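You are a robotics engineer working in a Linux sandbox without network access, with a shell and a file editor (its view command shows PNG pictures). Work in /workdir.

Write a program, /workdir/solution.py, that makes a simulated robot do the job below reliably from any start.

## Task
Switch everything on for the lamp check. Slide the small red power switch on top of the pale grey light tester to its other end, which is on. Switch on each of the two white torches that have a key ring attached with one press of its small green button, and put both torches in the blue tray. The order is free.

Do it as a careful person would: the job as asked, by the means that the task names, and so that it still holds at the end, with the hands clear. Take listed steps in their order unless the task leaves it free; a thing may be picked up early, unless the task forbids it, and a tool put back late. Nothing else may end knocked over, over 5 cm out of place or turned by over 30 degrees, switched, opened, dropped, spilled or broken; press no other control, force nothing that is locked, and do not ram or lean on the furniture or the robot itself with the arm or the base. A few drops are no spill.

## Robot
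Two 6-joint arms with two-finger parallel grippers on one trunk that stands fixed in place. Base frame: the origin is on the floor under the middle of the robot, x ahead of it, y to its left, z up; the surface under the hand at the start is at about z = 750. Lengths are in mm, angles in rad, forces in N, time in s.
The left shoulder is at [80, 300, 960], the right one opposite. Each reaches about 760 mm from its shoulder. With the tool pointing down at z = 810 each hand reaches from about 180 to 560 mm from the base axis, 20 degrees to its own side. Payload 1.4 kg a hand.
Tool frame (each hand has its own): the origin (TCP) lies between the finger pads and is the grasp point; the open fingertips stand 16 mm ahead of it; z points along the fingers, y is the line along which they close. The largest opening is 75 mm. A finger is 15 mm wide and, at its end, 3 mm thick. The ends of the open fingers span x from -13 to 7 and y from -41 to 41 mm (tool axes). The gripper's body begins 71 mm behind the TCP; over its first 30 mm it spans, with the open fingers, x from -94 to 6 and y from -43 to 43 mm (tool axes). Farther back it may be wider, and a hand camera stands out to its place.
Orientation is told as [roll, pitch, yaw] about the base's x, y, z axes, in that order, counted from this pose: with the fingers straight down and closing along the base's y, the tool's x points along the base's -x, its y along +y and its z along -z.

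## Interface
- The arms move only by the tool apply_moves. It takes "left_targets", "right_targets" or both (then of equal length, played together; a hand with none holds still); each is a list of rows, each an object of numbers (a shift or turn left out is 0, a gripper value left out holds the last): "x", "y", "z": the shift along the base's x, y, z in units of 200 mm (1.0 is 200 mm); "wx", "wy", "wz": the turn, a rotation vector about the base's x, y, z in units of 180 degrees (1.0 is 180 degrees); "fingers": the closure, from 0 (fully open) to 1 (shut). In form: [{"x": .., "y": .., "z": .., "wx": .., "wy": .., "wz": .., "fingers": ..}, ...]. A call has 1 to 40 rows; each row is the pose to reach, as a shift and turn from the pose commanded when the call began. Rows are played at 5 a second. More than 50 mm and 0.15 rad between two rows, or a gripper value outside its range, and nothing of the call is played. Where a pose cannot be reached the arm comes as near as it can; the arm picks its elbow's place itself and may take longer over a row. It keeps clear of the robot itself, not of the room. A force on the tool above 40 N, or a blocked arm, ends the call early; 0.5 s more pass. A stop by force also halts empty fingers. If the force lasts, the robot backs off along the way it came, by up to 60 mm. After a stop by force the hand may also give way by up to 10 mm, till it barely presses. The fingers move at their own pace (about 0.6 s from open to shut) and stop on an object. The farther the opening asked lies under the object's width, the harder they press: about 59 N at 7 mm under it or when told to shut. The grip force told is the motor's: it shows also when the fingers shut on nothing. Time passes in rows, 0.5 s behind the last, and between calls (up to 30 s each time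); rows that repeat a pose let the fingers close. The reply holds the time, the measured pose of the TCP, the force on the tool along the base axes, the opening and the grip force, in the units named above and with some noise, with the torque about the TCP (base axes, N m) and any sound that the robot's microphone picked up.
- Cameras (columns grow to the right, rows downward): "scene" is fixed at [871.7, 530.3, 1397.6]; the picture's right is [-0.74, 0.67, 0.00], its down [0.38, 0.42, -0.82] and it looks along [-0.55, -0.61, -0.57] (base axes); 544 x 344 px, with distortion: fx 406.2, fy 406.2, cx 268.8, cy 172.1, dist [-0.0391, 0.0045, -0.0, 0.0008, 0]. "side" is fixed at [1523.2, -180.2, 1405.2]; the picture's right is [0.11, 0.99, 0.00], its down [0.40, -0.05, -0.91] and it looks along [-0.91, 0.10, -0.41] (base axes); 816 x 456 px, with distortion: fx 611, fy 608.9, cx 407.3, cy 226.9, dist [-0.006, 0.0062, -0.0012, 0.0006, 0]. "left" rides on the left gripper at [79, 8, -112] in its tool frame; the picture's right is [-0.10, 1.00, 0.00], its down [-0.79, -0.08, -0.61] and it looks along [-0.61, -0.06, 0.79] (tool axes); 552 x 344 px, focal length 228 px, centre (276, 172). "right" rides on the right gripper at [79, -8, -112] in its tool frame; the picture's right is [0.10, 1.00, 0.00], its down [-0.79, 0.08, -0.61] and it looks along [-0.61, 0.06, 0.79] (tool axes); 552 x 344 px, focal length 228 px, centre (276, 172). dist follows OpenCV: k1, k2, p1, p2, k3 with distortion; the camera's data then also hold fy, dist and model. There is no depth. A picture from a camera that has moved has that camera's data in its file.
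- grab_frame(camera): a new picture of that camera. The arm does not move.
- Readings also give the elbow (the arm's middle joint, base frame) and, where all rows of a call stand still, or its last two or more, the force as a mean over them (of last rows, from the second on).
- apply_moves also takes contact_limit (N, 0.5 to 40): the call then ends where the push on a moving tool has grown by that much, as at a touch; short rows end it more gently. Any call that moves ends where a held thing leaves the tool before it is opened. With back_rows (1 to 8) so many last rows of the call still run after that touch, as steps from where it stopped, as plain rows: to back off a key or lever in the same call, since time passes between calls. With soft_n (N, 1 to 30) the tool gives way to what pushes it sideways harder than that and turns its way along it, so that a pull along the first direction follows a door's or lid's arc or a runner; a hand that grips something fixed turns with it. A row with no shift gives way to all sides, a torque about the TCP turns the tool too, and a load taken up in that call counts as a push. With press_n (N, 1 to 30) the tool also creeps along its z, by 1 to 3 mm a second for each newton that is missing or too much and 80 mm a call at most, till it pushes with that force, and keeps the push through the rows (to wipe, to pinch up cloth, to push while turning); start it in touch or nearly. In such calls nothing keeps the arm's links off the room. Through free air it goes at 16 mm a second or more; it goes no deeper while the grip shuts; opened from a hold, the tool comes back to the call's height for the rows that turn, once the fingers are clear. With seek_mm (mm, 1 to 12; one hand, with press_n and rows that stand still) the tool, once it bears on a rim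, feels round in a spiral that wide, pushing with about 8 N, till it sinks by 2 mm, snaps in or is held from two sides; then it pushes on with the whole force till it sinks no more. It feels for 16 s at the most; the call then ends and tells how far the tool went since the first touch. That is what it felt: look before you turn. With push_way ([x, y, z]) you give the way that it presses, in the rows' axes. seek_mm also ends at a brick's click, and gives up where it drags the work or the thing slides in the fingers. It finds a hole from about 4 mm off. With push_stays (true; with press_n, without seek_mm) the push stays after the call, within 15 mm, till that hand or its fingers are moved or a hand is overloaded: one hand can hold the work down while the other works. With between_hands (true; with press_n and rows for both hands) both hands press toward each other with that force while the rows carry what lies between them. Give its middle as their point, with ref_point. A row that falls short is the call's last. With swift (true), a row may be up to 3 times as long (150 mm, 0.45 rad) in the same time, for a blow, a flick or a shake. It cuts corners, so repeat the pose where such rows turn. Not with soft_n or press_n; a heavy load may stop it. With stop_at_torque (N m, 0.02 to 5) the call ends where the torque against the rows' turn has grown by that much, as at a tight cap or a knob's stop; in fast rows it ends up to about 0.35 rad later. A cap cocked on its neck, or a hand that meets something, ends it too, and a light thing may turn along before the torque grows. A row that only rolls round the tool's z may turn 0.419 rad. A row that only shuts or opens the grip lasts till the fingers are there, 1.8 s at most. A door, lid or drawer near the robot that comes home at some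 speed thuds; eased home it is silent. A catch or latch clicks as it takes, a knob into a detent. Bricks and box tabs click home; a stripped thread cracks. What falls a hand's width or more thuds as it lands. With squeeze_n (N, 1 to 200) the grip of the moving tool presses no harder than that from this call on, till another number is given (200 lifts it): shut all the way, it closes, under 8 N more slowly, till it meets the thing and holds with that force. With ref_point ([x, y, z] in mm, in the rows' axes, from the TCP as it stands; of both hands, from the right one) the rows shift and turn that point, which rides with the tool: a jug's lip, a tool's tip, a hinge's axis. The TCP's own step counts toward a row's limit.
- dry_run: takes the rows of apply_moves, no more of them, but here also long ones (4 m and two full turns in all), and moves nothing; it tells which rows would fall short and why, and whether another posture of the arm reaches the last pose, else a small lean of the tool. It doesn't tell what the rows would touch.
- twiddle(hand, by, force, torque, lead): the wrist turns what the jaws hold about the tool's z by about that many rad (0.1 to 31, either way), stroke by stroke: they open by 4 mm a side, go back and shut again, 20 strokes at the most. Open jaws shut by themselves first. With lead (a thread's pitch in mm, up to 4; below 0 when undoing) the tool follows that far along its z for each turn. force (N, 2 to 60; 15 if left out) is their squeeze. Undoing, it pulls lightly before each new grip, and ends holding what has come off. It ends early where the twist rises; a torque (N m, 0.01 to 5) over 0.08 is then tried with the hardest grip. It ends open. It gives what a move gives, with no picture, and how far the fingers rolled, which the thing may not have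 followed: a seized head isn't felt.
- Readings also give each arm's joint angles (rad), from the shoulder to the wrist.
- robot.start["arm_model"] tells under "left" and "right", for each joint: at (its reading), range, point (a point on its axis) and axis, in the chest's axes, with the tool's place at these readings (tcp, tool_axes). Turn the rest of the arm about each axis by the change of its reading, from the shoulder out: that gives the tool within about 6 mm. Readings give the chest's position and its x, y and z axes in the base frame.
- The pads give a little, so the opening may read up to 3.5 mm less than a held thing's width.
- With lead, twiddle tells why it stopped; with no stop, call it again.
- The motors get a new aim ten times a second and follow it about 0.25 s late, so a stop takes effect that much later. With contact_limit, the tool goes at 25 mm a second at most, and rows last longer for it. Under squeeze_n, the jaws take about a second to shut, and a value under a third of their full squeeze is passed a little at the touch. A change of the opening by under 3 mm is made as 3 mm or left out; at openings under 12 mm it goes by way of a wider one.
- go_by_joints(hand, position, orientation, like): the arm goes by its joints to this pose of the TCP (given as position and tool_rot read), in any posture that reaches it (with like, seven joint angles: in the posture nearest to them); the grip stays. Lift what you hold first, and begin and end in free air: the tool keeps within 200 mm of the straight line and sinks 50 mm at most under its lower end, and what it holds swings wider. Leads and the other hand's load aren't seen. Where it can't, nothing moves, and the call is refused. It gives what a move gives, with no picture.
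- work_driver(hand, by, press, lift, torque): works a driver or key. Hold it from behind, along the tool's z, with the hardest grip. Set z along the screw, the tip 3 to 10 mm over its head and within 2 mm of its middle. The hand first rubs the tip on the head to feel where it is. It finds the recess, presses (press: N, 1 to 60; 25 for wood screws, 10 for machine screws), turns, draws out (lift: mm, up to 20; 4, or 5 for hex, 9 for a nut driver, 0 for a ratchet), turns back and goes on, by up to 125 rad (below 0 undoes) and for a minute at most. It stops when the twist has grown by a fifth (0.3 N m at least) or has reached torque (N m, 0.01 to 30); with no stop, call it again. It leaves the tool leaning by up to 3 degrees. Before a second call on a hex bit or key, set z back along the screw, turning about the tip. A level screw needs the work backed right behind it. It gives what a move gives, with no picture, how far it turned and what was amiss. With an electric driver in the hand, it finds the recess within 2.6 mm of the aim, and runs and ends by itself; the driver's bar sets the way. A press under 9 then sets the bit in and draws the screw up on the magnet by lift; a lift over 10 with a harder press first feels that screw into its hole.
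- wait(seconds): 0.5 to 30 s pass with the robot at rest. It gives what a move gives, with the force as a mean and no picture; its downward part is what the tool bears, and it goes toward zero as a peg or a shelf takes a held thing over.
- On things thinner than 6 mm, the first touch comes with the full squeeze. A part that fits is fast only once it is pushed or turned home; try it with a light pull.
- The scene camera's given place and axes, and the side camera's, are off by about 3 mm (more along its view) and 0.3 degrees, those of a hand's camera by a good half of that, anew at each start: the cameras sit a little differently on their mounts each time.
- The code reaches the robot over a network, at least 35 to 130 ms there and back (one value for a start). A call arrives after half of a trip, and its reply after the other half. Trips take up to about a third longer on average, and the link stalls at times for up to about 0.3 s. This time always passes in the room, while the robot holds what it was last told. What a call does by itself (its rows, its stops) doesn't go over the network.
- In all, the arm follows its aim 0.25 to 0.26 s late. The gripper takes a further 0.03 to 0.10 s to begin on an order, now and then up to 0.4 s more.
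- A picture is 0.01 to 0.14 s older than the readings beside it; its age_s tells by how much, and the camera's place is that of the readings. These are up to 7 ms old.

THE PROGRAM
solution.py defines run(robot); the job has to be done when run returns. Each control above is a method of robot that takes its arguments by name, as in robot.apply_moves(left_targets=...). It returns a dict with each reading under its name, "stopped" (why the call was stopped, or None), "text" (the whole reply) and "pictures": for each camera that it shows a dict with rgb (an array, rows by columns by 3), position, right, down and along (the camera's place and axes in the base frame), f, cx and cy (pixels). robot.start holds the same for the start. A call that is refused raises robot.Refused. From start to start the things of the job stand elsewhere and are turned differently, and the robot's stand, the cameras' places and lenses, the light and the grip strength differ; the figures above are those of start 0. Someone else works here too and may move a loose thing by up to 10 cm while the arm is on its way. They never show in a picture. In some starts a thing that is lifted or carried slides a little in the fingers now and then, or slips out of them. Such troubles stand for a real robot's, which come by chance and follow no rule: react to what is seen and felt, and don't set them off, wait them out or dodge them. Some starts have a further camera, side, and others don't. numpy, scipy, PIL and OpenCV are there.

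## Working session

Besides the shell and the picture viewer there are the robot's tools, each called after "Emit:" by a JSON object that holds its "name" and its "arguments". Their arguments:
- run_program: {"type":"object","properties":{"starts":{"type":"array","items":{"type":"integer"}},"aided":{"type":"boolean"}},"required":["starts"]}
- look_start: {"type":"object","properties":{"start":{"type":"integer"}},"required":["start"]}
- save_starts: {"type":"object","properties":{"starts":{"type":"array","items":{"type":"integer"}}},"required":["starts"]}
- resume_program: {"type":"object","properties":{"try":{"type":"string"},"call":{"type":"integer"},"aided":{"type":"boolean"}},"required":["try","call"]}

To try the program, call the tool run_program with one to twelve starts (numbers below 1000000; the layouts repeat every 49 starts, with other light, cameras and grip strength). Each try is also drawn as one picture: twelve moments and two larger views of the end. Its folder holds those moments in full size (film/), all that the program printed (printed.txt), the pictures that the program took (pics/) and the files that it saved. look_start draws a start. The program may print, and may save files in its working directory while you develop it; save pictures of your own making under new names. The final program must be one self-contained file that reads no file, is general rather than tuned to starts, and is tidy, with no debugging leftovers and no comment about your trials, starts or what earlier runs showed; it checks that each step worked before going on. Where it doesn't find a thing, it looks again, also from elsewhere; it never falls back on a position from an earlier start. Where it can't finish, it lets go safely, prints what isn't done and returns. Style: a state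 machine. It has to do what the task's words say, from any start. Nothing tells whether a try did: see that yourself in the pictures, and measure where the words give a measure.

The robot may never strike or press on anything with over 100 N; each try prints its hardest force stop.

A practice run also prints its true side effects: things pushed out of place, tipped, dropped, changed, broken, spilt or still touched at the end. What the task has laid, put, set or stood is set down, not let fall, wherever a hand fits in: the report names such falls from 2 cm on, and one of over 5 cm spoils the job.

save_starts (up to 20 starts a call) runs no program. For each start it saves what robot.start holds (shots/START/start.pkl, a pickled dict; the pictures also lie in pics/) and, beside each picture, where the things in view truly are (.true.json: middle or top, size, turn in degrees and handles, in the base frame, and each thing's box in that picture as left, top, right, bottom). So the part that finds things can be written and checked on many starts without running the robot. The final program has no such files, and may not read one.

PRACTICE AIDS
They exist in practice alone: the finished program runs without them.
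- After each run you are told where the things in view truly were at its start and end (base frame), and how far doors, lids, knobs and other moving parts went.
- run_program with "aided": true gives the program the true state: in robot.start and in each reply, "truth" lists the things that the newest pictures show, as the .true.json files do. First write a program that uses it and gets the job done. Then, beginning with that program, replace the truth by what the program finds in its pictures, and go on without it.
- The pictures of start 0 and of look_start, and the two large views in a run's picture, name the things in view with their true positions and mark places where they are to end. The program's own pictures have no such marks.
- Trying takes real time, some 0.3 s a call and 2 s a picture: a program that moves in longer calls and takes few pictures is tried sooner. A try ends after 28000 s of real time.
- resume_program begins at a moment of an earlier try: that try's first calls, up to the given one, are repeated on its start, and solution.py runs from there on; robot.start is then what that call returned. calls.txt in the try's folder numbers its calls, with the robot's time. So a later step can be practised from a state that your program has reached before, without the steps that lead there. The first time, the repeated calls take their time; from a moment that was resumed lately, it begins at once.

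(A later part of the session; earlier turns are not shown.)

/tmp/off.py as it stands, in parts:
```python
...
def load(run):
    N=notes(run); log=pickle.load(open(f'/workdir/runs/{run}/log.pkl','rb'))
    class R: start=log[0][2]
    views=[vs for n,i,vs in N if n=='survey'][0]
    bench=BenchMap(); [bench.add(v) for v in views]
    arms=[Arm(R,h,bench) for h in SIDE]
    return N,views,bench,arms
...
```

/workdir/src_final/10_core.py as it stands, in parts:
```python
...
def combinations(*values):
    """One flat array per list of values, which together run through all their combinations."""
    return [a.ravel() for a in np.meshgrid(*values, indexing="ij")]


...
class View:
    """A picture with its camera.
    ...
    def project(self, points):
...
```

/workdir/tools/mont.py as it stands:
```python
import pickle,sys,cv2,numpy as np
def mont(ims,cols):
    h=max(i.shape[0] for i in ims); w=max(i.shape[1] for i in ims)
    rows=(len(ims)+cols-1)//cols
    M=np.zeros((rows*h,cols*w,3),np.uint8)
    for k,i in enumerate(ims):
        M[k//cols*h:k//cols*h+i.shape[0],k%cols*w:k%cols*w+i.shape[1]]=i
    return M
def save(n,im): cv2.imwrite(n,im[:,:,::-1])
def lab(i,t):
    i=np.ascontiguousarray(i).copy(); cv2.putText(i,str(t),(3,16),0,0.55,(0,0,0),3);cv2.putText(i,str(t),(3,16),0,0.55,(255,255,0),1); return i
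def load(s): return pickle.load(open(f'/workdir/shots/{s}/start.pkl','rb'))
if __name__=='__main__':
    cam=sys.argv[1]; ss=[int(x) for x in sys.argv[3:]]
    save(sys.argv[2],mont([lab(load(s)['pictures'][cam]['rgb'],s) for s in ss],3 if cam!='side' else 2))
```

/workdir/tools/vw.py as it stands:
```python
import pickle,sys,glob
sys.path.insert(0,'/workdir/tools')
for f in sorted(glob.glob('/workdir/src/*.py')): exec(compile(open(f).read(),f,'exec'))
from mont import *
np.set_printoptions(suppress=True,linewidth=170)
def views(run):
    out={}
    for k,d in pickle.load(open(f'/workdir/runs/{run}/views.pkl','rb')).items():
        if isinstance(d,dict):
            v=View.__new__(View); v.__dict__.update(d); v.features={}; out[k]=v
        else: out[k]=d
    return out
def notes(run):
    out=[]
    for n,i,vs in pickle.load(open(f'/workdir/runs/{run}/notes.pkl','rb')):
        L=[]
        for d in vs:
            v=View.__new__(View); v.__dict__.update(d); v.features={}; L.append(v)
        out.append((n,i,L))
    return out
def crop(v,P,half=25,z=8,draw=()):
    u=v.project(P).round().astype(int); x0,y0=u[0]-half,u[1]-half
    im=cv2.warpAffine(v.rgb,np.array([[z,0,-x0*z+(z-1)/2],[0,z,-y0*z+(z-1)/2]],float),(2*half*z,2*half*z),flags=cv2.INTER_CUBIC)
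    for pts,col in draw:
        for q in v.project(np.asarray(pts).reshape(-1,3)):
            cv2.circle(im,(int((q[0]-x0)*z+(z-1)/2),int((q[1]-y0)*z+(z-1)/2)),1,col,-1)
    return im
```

View /workdir/v/s44.png

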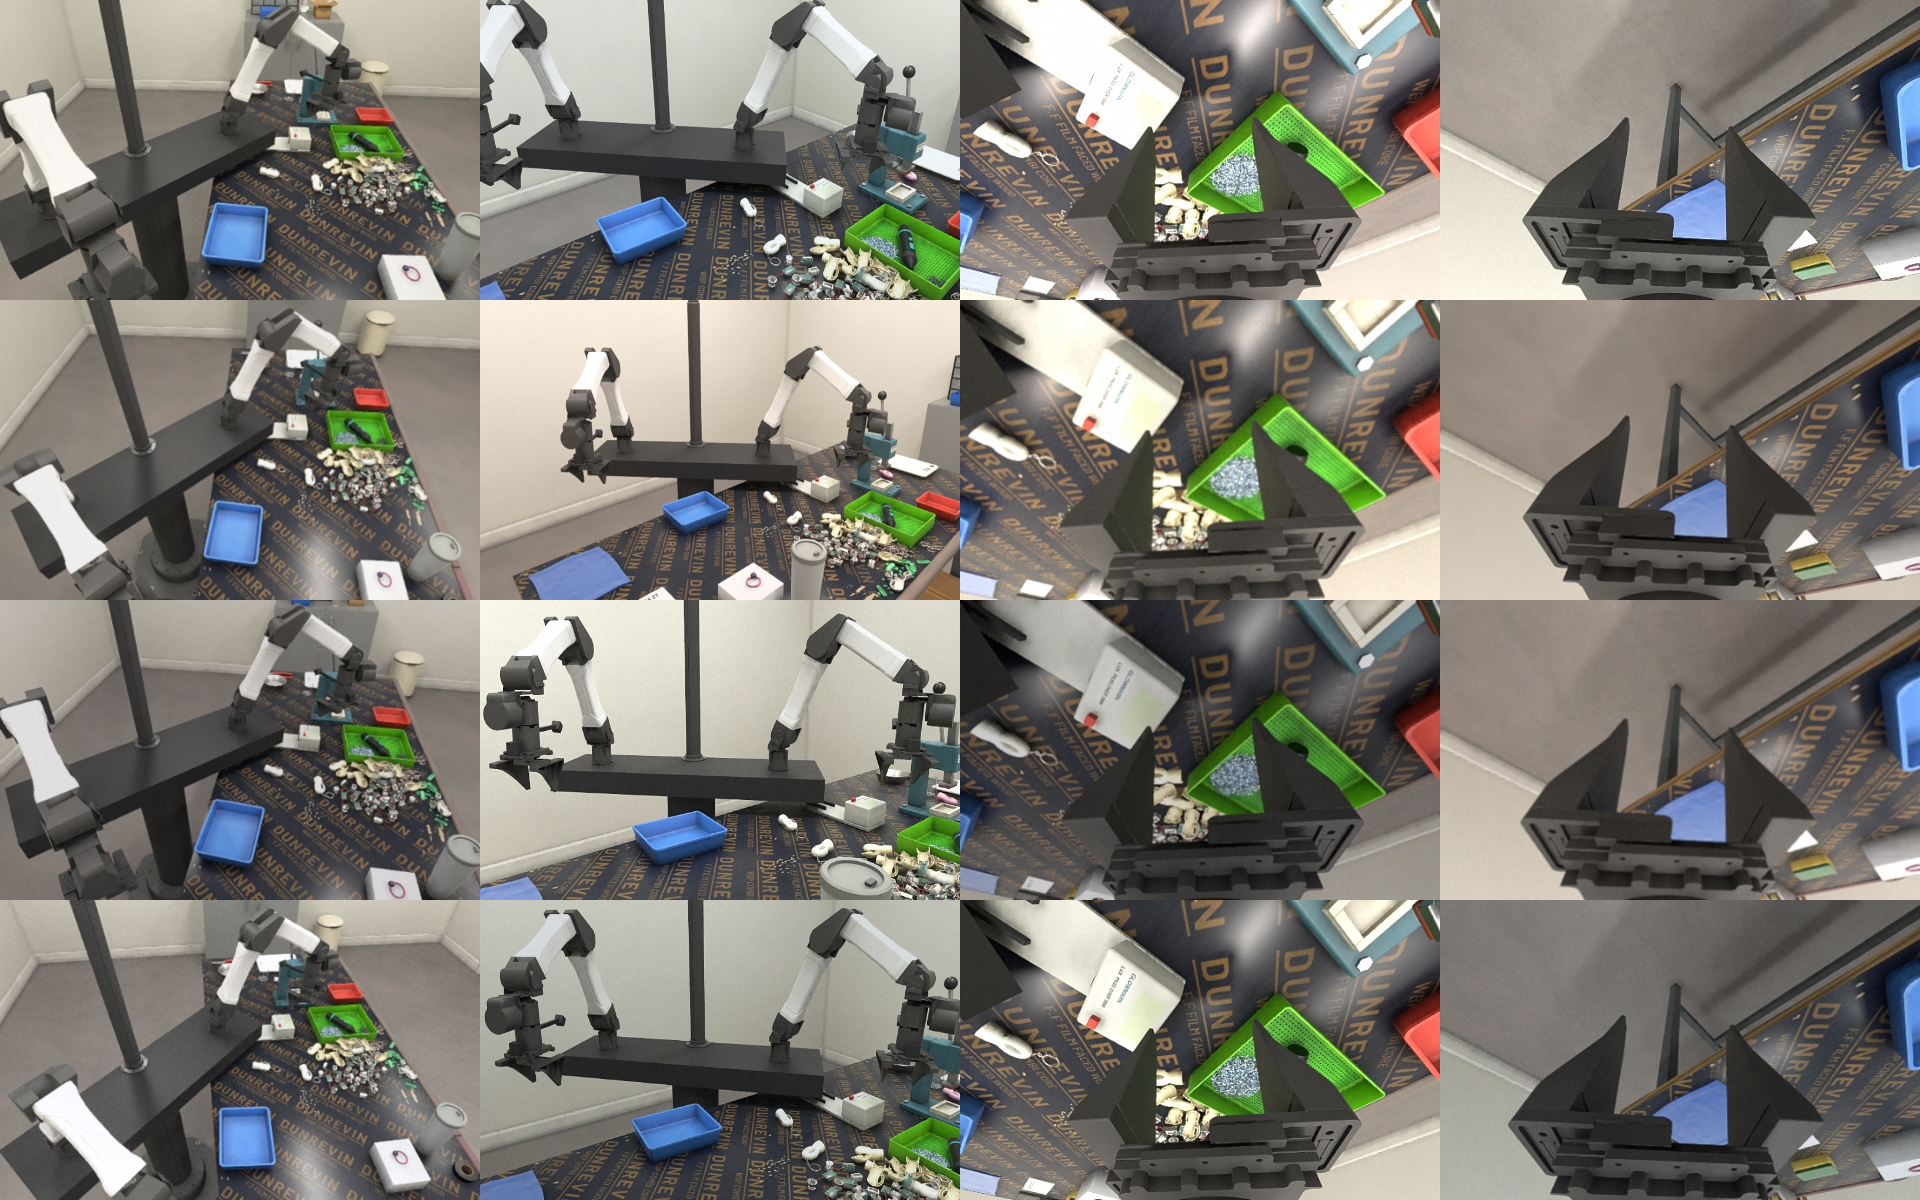

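```bash
cd /workdir && cat > /tmp/t6.py <<'P'
exec(open('/workdir/tools/vw.py').read())
import itertools
box=[(-120,140),(-400,400),(850,920)]
if len(sys.argv)>1:
    a=[float(x) for x in sys.argv[1:]]; box=[a[0:2],a[2:4],a[4:6]]
C=np.array(list(itertools.product(*box)),float)
ims=[]
for s,k in ((44,'side'),(191,'side'),(142,'scene'),(191,'scene')):
    st=pickle.load(open(f'shots/{s}/start.pkl','rb'))
    v=View(st['pictures'][k]); z=960/v.rgb.shape[1]
    im=cv2.resize((255*(v.rgb/255.)**0.55).astype(np.uint8),None,fx=z,fy=z,interpolation=cv2.INTER_CUBIC)
    for a,b in itertools.combinations(C,2):
        if (a!=b).sum()==1:
            for q in v.project(np.linspace(a,b,40)): cv2.circle(im,tuple(((q+0.5)*z-0.5).round().astype(int)),1,(255,0,0),-1)
    ims.append(cv2.copyMakeBorder(im,0,620-im.shape[0],0,0,cv2.BORDER_CONSTANT)[:620])
cv2.imwrite('v/beam.png',np.vstack([np.hstack(ims[:2])[:400],np.hstack(ims[2:])])[...,::-1])
P
python /tmp/t6.py
```

```text
(no output)
```

View /workdir/v/beam.png

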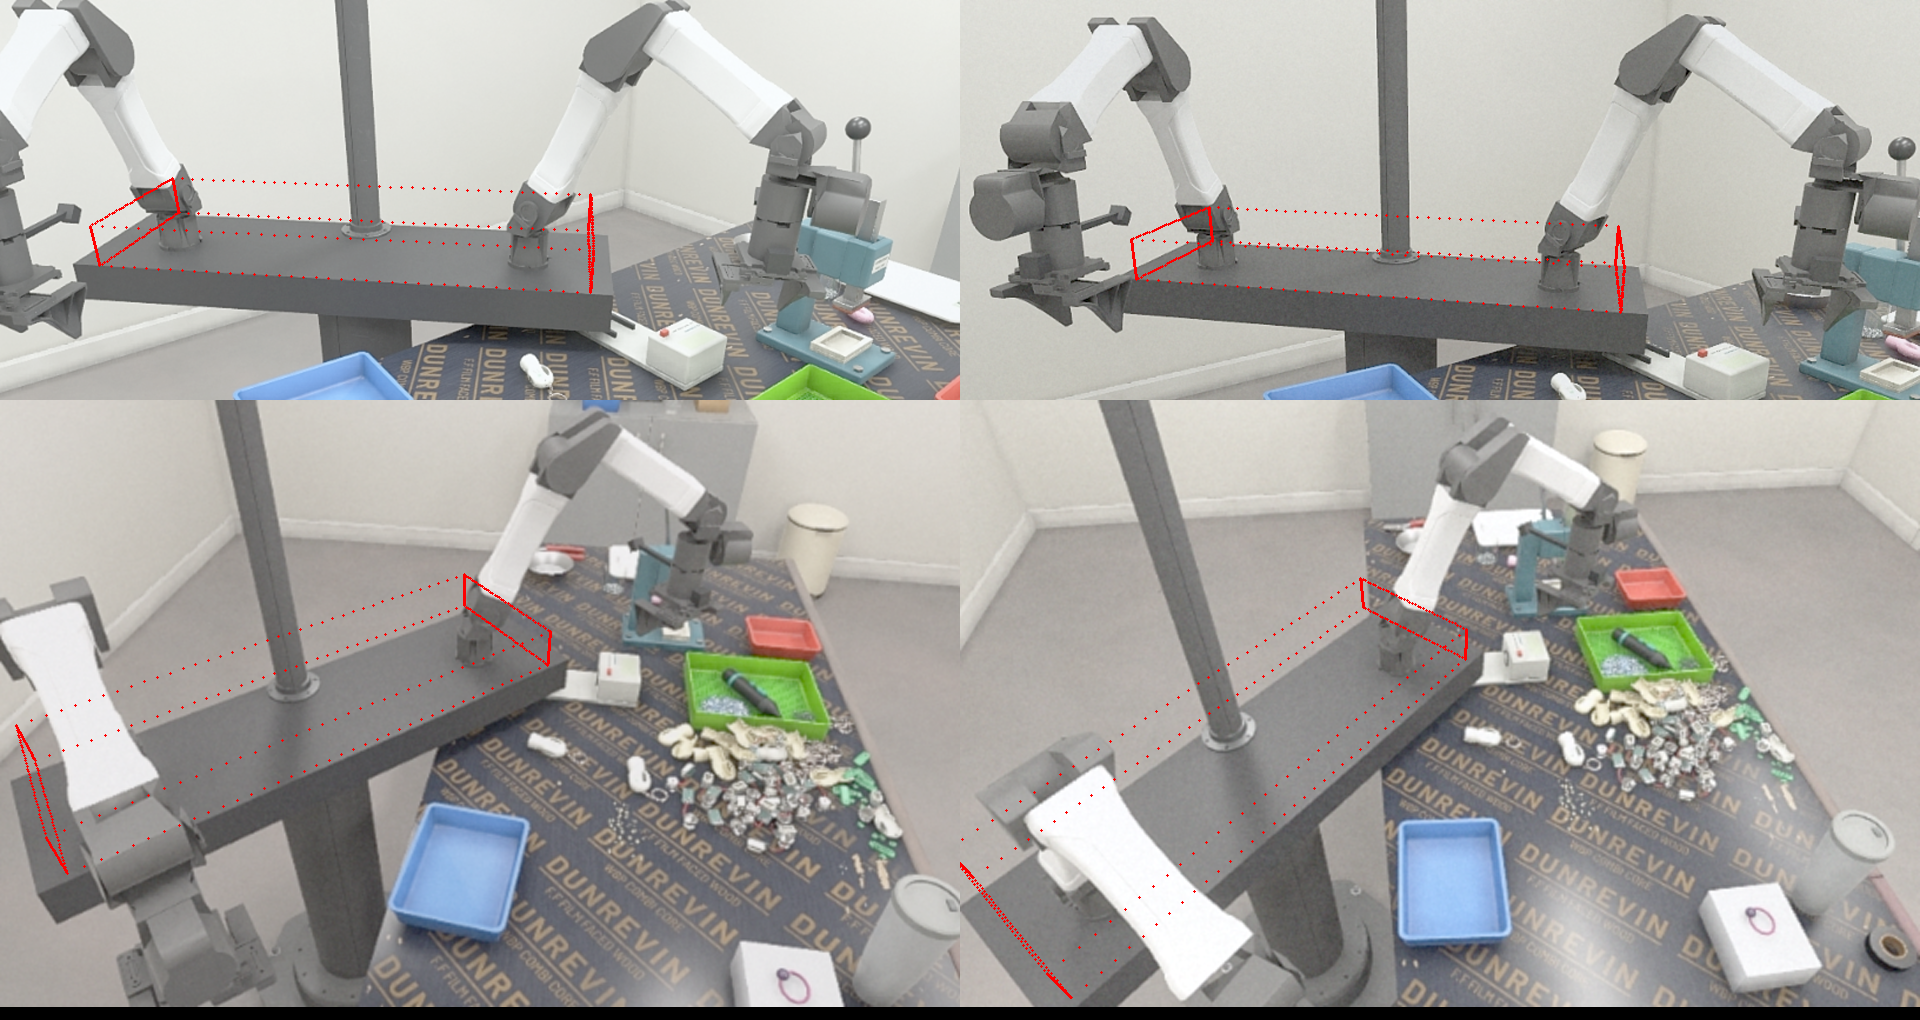

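```bash
cd /workdir && cat > /tmp/t7.py <<'P'
exec(open('/workdir/tools/vw.py').read())
V=[View(pickle.load(open(f'shots/{s}/start.pkl','rb'))['pictures'][k]) for s,k in ((44,'side'),(191,'side'),(142,'scene'),(191,'scene'))]
for pts in ([(612,296),(687,315),(567,261),(523,254)],[(611,332),(686,352),(565,291),(519,285)]):
    f=lambda P: np.concatenate([(v.project(P)+0.5)*960/v.rgb.shape[1]-0.5-np.array(q) for v,q in zip(V,pts)])
    r=least_squares(f,[150,430,850.]); print(r.x.round(),r.fun.round(1))
P
python /tmp/t7.py; grep -n "TRUNK_FRONT\|trunk_room\|HAND_CORNERS\|plane_grid(\|WORK_AREA\|\.home\|> -150" src/*.py | cut -c1-170; ls dev
```

```text
[157. 433. 853.] [ 1.3  0.5 -2.3  0.6  0.7  0.3 -0.2 -2.1]
[155. 434. 789.] [-0.4  1.9 -4.4  4.1 -0.2 -1.5  1.9 -8.3]
src/10_core.py:87:def plane_grid(x0, y0, rows, cols, step, z):
src/10_core.py:112:TRUNK_FRONT = 180.0
src/10_core.py:113:HAND_CORNERS = np.array([[54.0, 0, -181], [-93, -61, -69], [-93, 61, -69], [7, -61, -56], [7, 61, -56]])
src/10_core.py:150:def trunk_room(p, R):
src/10_core.py:152:    return p[..., 0] + (R[..., 0, :] @ HAND_CORNERS.T).min(-1) - TRUNK_FRONT
src/20_bench.py:13:        self.grid = plane_grid(60, -660, 540, 880, self.STEP, BENCH_Z)
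src/40_things.py:5:    uv = view.project(WORK_AREA)
src/40_things.py:54:        grid = plane_grid(near[0] - n * step, near[1] - n * step, 2 * n + 1, 2 * n + 1, step, middle[2])
src/40_things.py:171:WORK_AREA = plane_grid(300, -360, 36, 72, 10, BENCH_Z)
src/40_things.py:202:    right, left = [sample(light, view.project(torch.place(plane_grid(-16, y, 13, 5, 1, 24)))).mean() for y in (-8, 4)]
src/40_things.py:209:    grid = plane_grid(150, -620, round(660 / step), round(1240 / step), step, BENCH_Z + shape.middle)
src/50_terrain.py:23:    GRID = plane_grid(60, -660, 270, 440, STEP, BENCH_Z)
src/60_arm.py:23:        self.home = self.reading()
src/60_arm.py:66:                   (trunk_room(p, R) - 20) / 100]
src/60_arm.py:67:        return np.where(p[..., 1] * SIDE[self.hand] > -150, np.minimum(np.min(margins, 0), 0.3), -1.0)
src/60_arm.py:112:        p = p - np.minimum(trunk_room(p, R), 0)[..., None] * heading(0.0)
src/80_job.py:21:        patch = plane_grid(x - 3, z - 3, 7, 7, 1, arm.opening() / 2)[..., [0, 2, 1]]
src/80_job.py:75:            self.go(self.arm, *self.arm.home)
arm.py
base.py
e1.py
e2.py
e3.py
e4.py
e5.py
e6.py
e7.py
e8.py
e9.py
hooks.py
hooks2.py
kin.py
logwrap.py
main.py
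plan.txt
probe_body.py
slideprobe.py
```

```bash
cd /workdir && cat dev/probe_body.py; grep -il "dry" dev/*.py; grep -rh "robot itself\|would" runs/0[0-2]*/printed.txt runs/0[0-2]*/dbg.txt 2>/dev/null | cut -c1-260 | sed 's/[0-9.]\+/N/g' | sort | uniq -c | sort -rn | head -8
```

```text
import pickle
def run(robot):
    arm=Arm(robot,'right',None); out=[]
    p0,R0=arm.aim
    def row(p,R): return dict(zip(("x","y","z","wx","wy","wz"),np.r_[(p-p0)/200,to_rotvec(R@R0.T)/math.pi].tolist()))
    first=True
    for y in (-300,-200,-100,0,100):
      for z in (770,860):
        for pitch in (-15,10,38):
          for dyaw in (-90,-45,0,45,90):
            for roll in (0,):
              xs=np.arange(420,150,-8.)
              P=np.c_[xs,0*xs+y,0*xs+z]; az=np.arctan2(y+300,xs-60)
              R=np.broadcast_to(tool_axes(math.atan2(y+300,260)+rad(dyaw),rad(pitch),rad(roll)),(len(xs),3,3))
              ok=joint_margin('right',P,R)>0
              if not ok.any(): continue
              P,R=P[ok],R[ok]
              try: t=robot.dry_run(right_targets=[row(p,r) for p,r in zip(P,R)])['text']
              except robot.Refused as e: t='REFUSED '+str(e)
              out.append((P,R,t))
              if len(out)<4: print(len(P),t[:600])
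    pickle.dump(out,open('probe.pkl','wb'))
dev/probe_body.py
      1 b N [N -N N] [ -N -N  N] aim [N -N N] ["right hand out of reach, approached as far as the arm can: row N (row N: the arm would meet the robot's body; short by N mm and N rad)"]
      1 N right hand would fall short: row N, N, N, N, N, N (row N: the arm would meet the robot's body; short by N mm and N rad; no clear posture reaches the last pose from here)
      1 N right hand would fall short: row N, N, N (row N: the arm would meet the robot's body; short by N mm and N rad; no clear posture reaches the last pose from here; it does with the tool turned by [N, N, N] rad about the base axes)
      1 N right hand would fall short: row N, N (row N: the arm would meet the robot's body; short by N mm and N rad; no clear posture reaches the last pose from here; it does with the tool turned by [N, N, N] rad about the base axes)
      1    >> N apply_moves ["right hand out of reach, approached as far as the arm can: row N (row N: the arm would meet the robot's body; short by N mm and N rad)"]
```

```bash
cd /workdir; ls; wc -l src/*.py; md5sum solution.py solution_040.py
```

```text
dev
fin.sh
mk.sh
old
pics
runs
shots
solution.py
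solution_040.py
solution_dev_019.py
src
src_018
src_019
src_031
src_033
src_037
src_final
start0
tools
v
  208 src/10_core.py
  116 src/20_bench.py
   77 src/30_hand.py
  293 src/40_things.py
  148 src/50_terrain.py
  212 src/60_arm.py
  174 src/70_plan.py
  393 src/80_job.py
 1621 total
238b8b3fbf5ff717f76342a53b62e2fc  solution.py
238b8b3fbf5ff717f76342a53b62e2fc  solution_040.py
```

```bash
cd /workdir; cat src/00*.py src/10_core.py src/20_bench.py
```

```text
"""Lamp check: slides the tester's switch on, lights the two torches with key rings and lays them in the blue tray.

The joint readings are too rough for this, so each hand picture is located on the bench's print, and the things are
found by fitting their outlines. A torch is lit by squeezing its button against its other flank; where no hand can do
that, it is first laid on a better spot, and where no hand can take it, it is first nudged into the open. The states
are the methods of `Job`:

    survey -> choose -> slide | press | nudge | pick -> carry -> set_down -> choose ... -> survey -> choose -> finish

A step that fails its check leads to `recover` and from there to a new survey.
"""
import contextlib
import copy
import math

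import cv2
import numpy as np
from scipy.ndimage import maximum_filter1d
from scipy.optimize import least_squares
from scipy.spatial.transform import Rotation

# ---------------------------------------------------------------- geometry (mm, rad)

BENCH_Z = 750.0
UP = np.array([0.0, 0.0, 1.0])
TOOL_DOWN = np.diag([-1.0, 1.0, -1.0])
SIDE = {"left": 1, "right": -1}
rad = math.radians


def euler(order, *angles):
    """Rotation matrices from angles, which may be arrays."""
    angles = np.stack(np.broadcast_arrays(*angles), -1)
    matrices = Rotation.from_euler(order, angles.reshape(-1, len(order))).as_matrix()
    return matrices.reshape(angles.shape[:-1] + (3, 3))


def rot_z(a):
    return euler("z", a)


def tool_axes(yaw, pitch=0.0, roll=0.0):
    """Fingers down, camera behind; pitch leans the fingers forward, roll to the left."""
    return euler("ZXY", yaw, roll, -pitch) @ TOOL_DOWN


def to_rotvec(R):
    return Rotation.from_matrix(R).as_rotvec()


def from_rotvec(v):
    return Rotation.from_rotvec(v).as_matrix()


def turned(R, v):
    return (R @ np.asarray(v, float)[..., None])[..., 0]


def norm(v):
    return np.linalg.norm(v, axis=-1)


def dot(a, b):
    return (a * b).sum(-1)


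def wrap(a):
    return (a + math.pi) % (2 * math.pi) - math.pi


def heading(a):
    return np.stack([np.cos(a), np.sin(a), np.zeros_like(a)], -1)


def combinations(*values):
    """One flat array per list of values, which together run through all their combinations."""
    return [a.ravel() for a in np.meshgrid(*values, indexing="ij")]


def polyline(corners, spacing):
    corners = np.asarray(corners, float)
    pieces = [np.linspace(a, b, math.ceil(norm(b - a) / spacing), endpoint=False)
              for a, b in zip(corners, corners[1:])]
    return np.vstack(pieces + [corners[-1:]])


def plane_grid(x0, y0, rows, cols, step, z):
    xs, ys = np.meshgrid(x0 + step * np.arange(rows), y0 + step * np.arange(cols), indexing="ij")
    return np.stack([xs, ys, np.full_like(xs, z, float)], -1)


def blur(a, sigma):
    return cv2.GaussianBlur(np.asarray(a, np.float32), (0, 0), sigma)


def grow(mask, pixels):
    disc = cv2.getStructuringElement(cv2.MORPH_ELLIPSE, (2 * pixels + 1,) * 2)
    return cv2.dilate(mask.astype(np.uint8), disc) > 0


def sample(image, uv):
    """Values of an image at an array (a, b, 2) of pixel positions."""
    uv = uv.astype(np.float32)
    return cv2.remap(image, uv[..., 0], uv[..., 1], cv2.INTER_LINEAR)


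# ---------------------------------------------------------------- arm kinematics

UPPER_ARM, FOREARM, ELBOW_BEND, WRIST, HAND, HAND_OFFSET = 264.0, 252.3, 0.240, 73.9, 166.5, 44.0
JOINT_LOW = np.array([-1.9, -0.5, 0.55, -1.3, -1.25, -1.88])
JOINT_HIGH = np.array([1.9, 1.85, 2.75, 1.36, 1.25, 1.88])
TRUNK_FRONT = 180.0
HAND_CORNERS = np.array([[54.0, 0, -181], [-93, -61, -69], [-93, 61, -69], [7, -61, -56], [7, 61, -56]])


def shoulder(hand):
    return np.array([60.0, 300.0 * SIDE[hand], 960.0])


def inverse(hand, p, R):
    """Joint angles for tool poses; for one out of reach, those of the nearest pose."""
    w = p - HAND * R[..., 2] - HAND_OFFSET * R[..., 0] - shoulder(hand)
    azimuth = np.arctan2(w[..., 1], w[..., 0])
    out, across = heading(azimuth), heading(azimuth + math.pi / 2)
    pitch = np.arctan2(dot(R[..., 2], out), R[..., 2, 2]) % (2 * math.pi)
    r, z = dot(w, out) - 20 - WRIST * np.sin(pitch), w[..., 2] - WRIST * np.cos(pitch)
    c = np.clip((r * r + z * z - UPPER_ARM ** 2 - FOREARM ** 2) / (2 * UPPER_ARM * FOREARM), -1, 0.97)
    elbow = np.arccos(c)
    lift = np.arctan2(r, z) - np.arctan2(FOREARM * np.sin(elbow), UPPER_ARM + FOREARM * c)
    lean = np.arcsin(np.clip(dot(R[..., 2], across), -1, 1))
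    roll = np.arctan2(dot(R[..., 0], across), dot(R[..., 1], across))
    return np.stack([azimuth, lift, elbow + ELBOW_BEND, pitch - lift - elbow - ELBOW_BEND, lean, roll], -1)


def forward(hand, q):
    azimuth, lift, elbow, wrist, lean, roll = np.moveaxis(q, -1, 0)
    links = (UPPER_ARM, lift), (FOREARM, lift + elbow - ELBOW_BEND), (WRIST, lift + elbow + wrist)
    r, z = 20 + sum(n * np.sin(a) for n, a in links), sum(n * np.cos(a) for n, a in links)
    R = euler("ZYX", azimuth, lift + elbow + wrist, -lean) @ rot_z(roll)
    p = shoulder(hand) + r[..., None] * heading(azimuth) + z[..., None] * UP
    return p + HAND * R[..., 2] + HAND_OFFSET * R[..., 0], R


def joint_margin(hand, p, R):
    """How far poses are inside the joint ranges (rad); negative outside."""
    q = inverse(hand, p, R)
    return np.minimum(q - JOINT_LOW, JOINT_HIGH - q).min(-1)


def trunk_room(p, R):
    """How far the whole hand stays in front of the robot's trunk."""
    return p[..., 0] + (R[..., 0, :] @ HAND_CORNERS.T).min(-1) - TRUNK_FRONT


# ---------------------------------------------------------------- cameras

class View:
    """A picture with its camera.

    `hidden` marks the pixels that the own gripper covers; `located` tells whether the bench's print confirmed the pose.
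    """

    def __init__(self, picture):
        self.rgb = np.asarray(picture["rgb"])
        self.c = np.array(picture["position"], float)
        axes = np.array([picture["right"], picture["down"], picture["along"]], float).T
        self.R = Rotation.from_matrix(axes).as_matrix()
        self.f = np.array([picture["f"], picture.get("fy", picture["f"])], float)
        self.centre = np.array([picture["cx"], picture["cy"]], float) - 0.5
        self.dist = np.array(picture.get("dist", [0.0] * 5), float)
        self.hidden = np.zeros(self.rgb.shape[:2], bool)
        self.features, self.located = {}, False

    def feature(self, colour):
        if colour not in self.features:
            self.features[colour] = blur(colour(self), 0.6)
        return self.features[colour]

    def placed(self, c, R):
        view = copy.copy(self)
        view.c, view.R = c, R
        return view

    def project(self, points):
        q = (np.asarray(points, float) - self.c) @ self.R
        depth = np.maximum(q[..., 2], 1.0)
        x, y = q[..., 0] / depth, q[..., 1] / depth
        if self.dist.any():
            k1, k2, p1, p2, k3 = self.dist
            r = np.minimum(x * x + y * y, 2.0)
            x, y = x * k + 2 * p1 * x * y + p2 * (r + 2 * x * x), y * k + p1 * (r + 2 * y * y) + 2 * p2 * x * y
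        return np.stack([x, y], -1) * self.f + self.centre

    def shows(self, uv, border=1):
        """Whether pixels lie in the picture and clear of the gripper."""
        rows, cols = self.hidden.shape
        u, v = uv[..., 0], uv[..., 1]
        inside = (u >= border) & (u <= cols - 1 - border) & (v >= border) & (v <= rows - 1 - border)
        return inside & ~self.hidden[np.clip(v, 0, rows - 1).round().astype(int),
                                     np.clip(u, 0, cols - 1).round().astype(int)]

    def pixel_size(self, points):
        """Millimetres of a level surface per pixel at these points."""
        d = np.asarray(points, float) - self.c
        return np.sqrt(np.maximum(d @ self.R[:, 2], 1) ** 3 / np.maximum(-d[..., 2], 1)) / self.f[0]


# ---------------------------------------------------------------- camera pose from the bench's print

class BenchMap:
    """A top view of the print on the bench, built from the pictures of this run.

    The joint readings place a hand camera only roughly; matching its picture with
    this map gives its true pose.
    """

    STEP = 1.5

    def __init__(self):
        self.grid = plane_grid(60, -660, 540, 880, self.STEP, BENCH_Z)
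        self.total = np.zeros(self.grid.shape[:2], np.float32)
        self.weight = np.zeros_like(self.total)

    def _window(self, view):
        """The part of the map that a view can show sharply."""
        reach = 2.2 * (view.c[2] - BENCH_Z)
        middle = view.c[:2] + 0.6 * reach * view.R[:2, 2]
        lo = np.maximum((middle - reach - self.grid[0, 0, :2]) / self.STEP, 0).astype(int)
        hi = np.maximum((middle + reach - self.grid[0, 0, :2]) / self.STEP, 1).astype(int)
        return slice(lo[0], hi[0]), slice(lo[1], hi[1])

    def _flatten(self, view, grid):
        """The print's contrast on the grid, and where it is seen."""
        rgb = blur(view.rgb, 0.5)
        r, g, b = np.moveaxis(rgb, -1, 0)
        things = (rgb.min(2) > 165) | (b > 1.6 * r + 15) | (g > 1.2 * np.maximum(r, b) + 5) | (r > 2 * g + 10)
        uv = view.project(grid)
        ray = grid - view.c
        seen = view.shows(uv) & (sample(grow(things, 2).astype(np.float32), uv) < 0.01)
        seen &= -ray[..., 2] > 0.33 * np.linalg.norm(ray, axis=-1)
        ink = sample((r - b) / (rgb.mean(2) + 40), uv)
        wide = 15 / self.STEP
        return (ink - blur(ink * seen, wide) / (blur(seen, wide) + 1e-3)) * seen, seen

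    def add(self, view):
        window = self._window(view)
        ink, seen = self._flatten(view, self.grid[window])
        weight = seen / (view.pixel_size(self.grid[window]) ** 2 + 2)
        # Things off the bench's plane would blur the map: a view counts where it agrees with it.
        old, new = blur(self.total[window] / (self.weight[window] + 1e-6), 1.5), blur(ink, 1.5)
        agreement = blur(old * new, 8) / np.sqrt(blur(old * old, 8) * blur(new * new, 8) + 1e-8)
        weight *= np.where(self.weight[window] > 0, np.clip(agreement / 0.4 - 1, 0.15, 1) ** 2, 1)
        self.total[window] += weight * ink
        self.weight[window] += weight

    def _matches(self, view, half, radius, sigma):
        """Pairs of bench points: where the view puts a patch, and where the map has it."""
        window = self._window(view)
        grid, known = self.grid[window], self.weight[window] > 0
        ink, seen = self._flatten(view, grid)
        ink = blur(ink, sigma / self.STEP)
        reference = blur(self.total[window] / (self.weight[window] + 1e-6), sigma / self.STEP)
        h, r = int(half / self.STEP), math.ceil(radius / self.STEP)
        offsets = np.arange(-h, h)
        here, there = [], []
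        for i in range(h + r, ink.shape[0] - h - r, h):
            for j in range(h + r, ink.shape[1] - h - r, h):
                box = slice(i - h, i + h), slice(j - h, j + h)
                patch = ink[box]
                if seen[box].mean() < 0.65 or known[box].mean() < 0.6 or patch.std() < 0.008:
                    continue
                fit = cv2.matchTemplate(reference[i - h - r:i + h + r, j - h - r:j + h + r], patch,
                                        cv2.TM_CCOEFF_NORMED)
                _, best, _, (b, a) = cv2.minMaxLoc(fit)
                if best < 0.5 or min(a, b) == 0 or max(a, b) == 2 * r:
                    continue
                shift = [k - r + 0.5 * (lo - hi) / (lo + hi - 2 * best - 1e-9)
                         for k, lo, hi in ((a, fit[a - 1, b], fit[a + 1, b]), (b, fit[a, b - 1], fit[a, b + 1]))]
                energy = patch * patch / (patch * patch).sum()
                middle = grid[i, j] + self.STEP * np.array([energy.sum(1) @ offsets, energy.sum(0) @ offsets, 0])
                here.append(middle)
                there.append(middle + self.STEP * np.array(shift + [0]))
        return np.array(here), np.array(there)

    def locate(self, view, spread=(8.0, 0.06), search=36):
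        """The view at its true pose, or None. spread: the given pose's error (mm, rad)."""
        start, x = view, np.zeros(6)
        scale = np.repeat(spread, 3)
        rng = np.random.default_rng(0)

        def pose(x):
            return start.c + x[:3] * scale[:3], from_rotvec(x[3:] * scale[3:]) @ start.R

        for half, radius, sigma, tolerance in ((36, search, 3.0, 4.0), (27, 9, 2.0, 2.0), (21, 4, 1.5, 1.5)):
            here, there = self._matches(view, half, radius, sigma)
            if len(here) < 8:
                return None
            rays = (here - view.c) @ view.R
            size = np.maximum(view.pixel_size(here), 1)[:, None] ** 0.5

            def misses(x):
                c, R = pose(x)
                d = rays @ R.T
                return (c + d * ((BENCH_Z - c[2]) / np.minimum(d[:, 2:], -1)) - there)[:, :2] / size

            if radius == search:
                e0 = misses(x)
                J = np.stack([(misses(x + 0.1 * e) - e0) / 0.1 for e in np.eye(6)], -1)
                picks = rng.integers(len(here), size=(400, 4))
                A, y = J[picks].reshape(400, 8, 6), e0[picks].reshape(400, 8, 1)
                trials = -np.linalg.solve(A.swapaxes(1, 2) @ A + np.eye(6), A.swapaxes(1, 2) @ y)[..., 0]
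                errors = np.linalg.norm(e0 + np.einsum("nij,tj->tni", J, trials), axis=-1)
                x = trials[np.argmax((errors < tolerance).sum(1) - 0.1 * (trials ** 2).sum(1))]
            x = least_squares(lambda x: np.r_[misses(x).ravel(), 0.3 * x], x, loss="cauchy",
                              f_scale=tolerance / 2).x
            view = start.placed(*pose(x))
        good = np.linalg.norm(misses(x), axis=1) < 1.0
        if good.sum() < max(15, 0.45 * len(good)) or np.linalg.eigvalsh(np.cov(here[good, :2].T))[0] < 20 ** 2:
            return None
        view.located = True
        return view

cat: 'src/00*.py': No such file or directory
```

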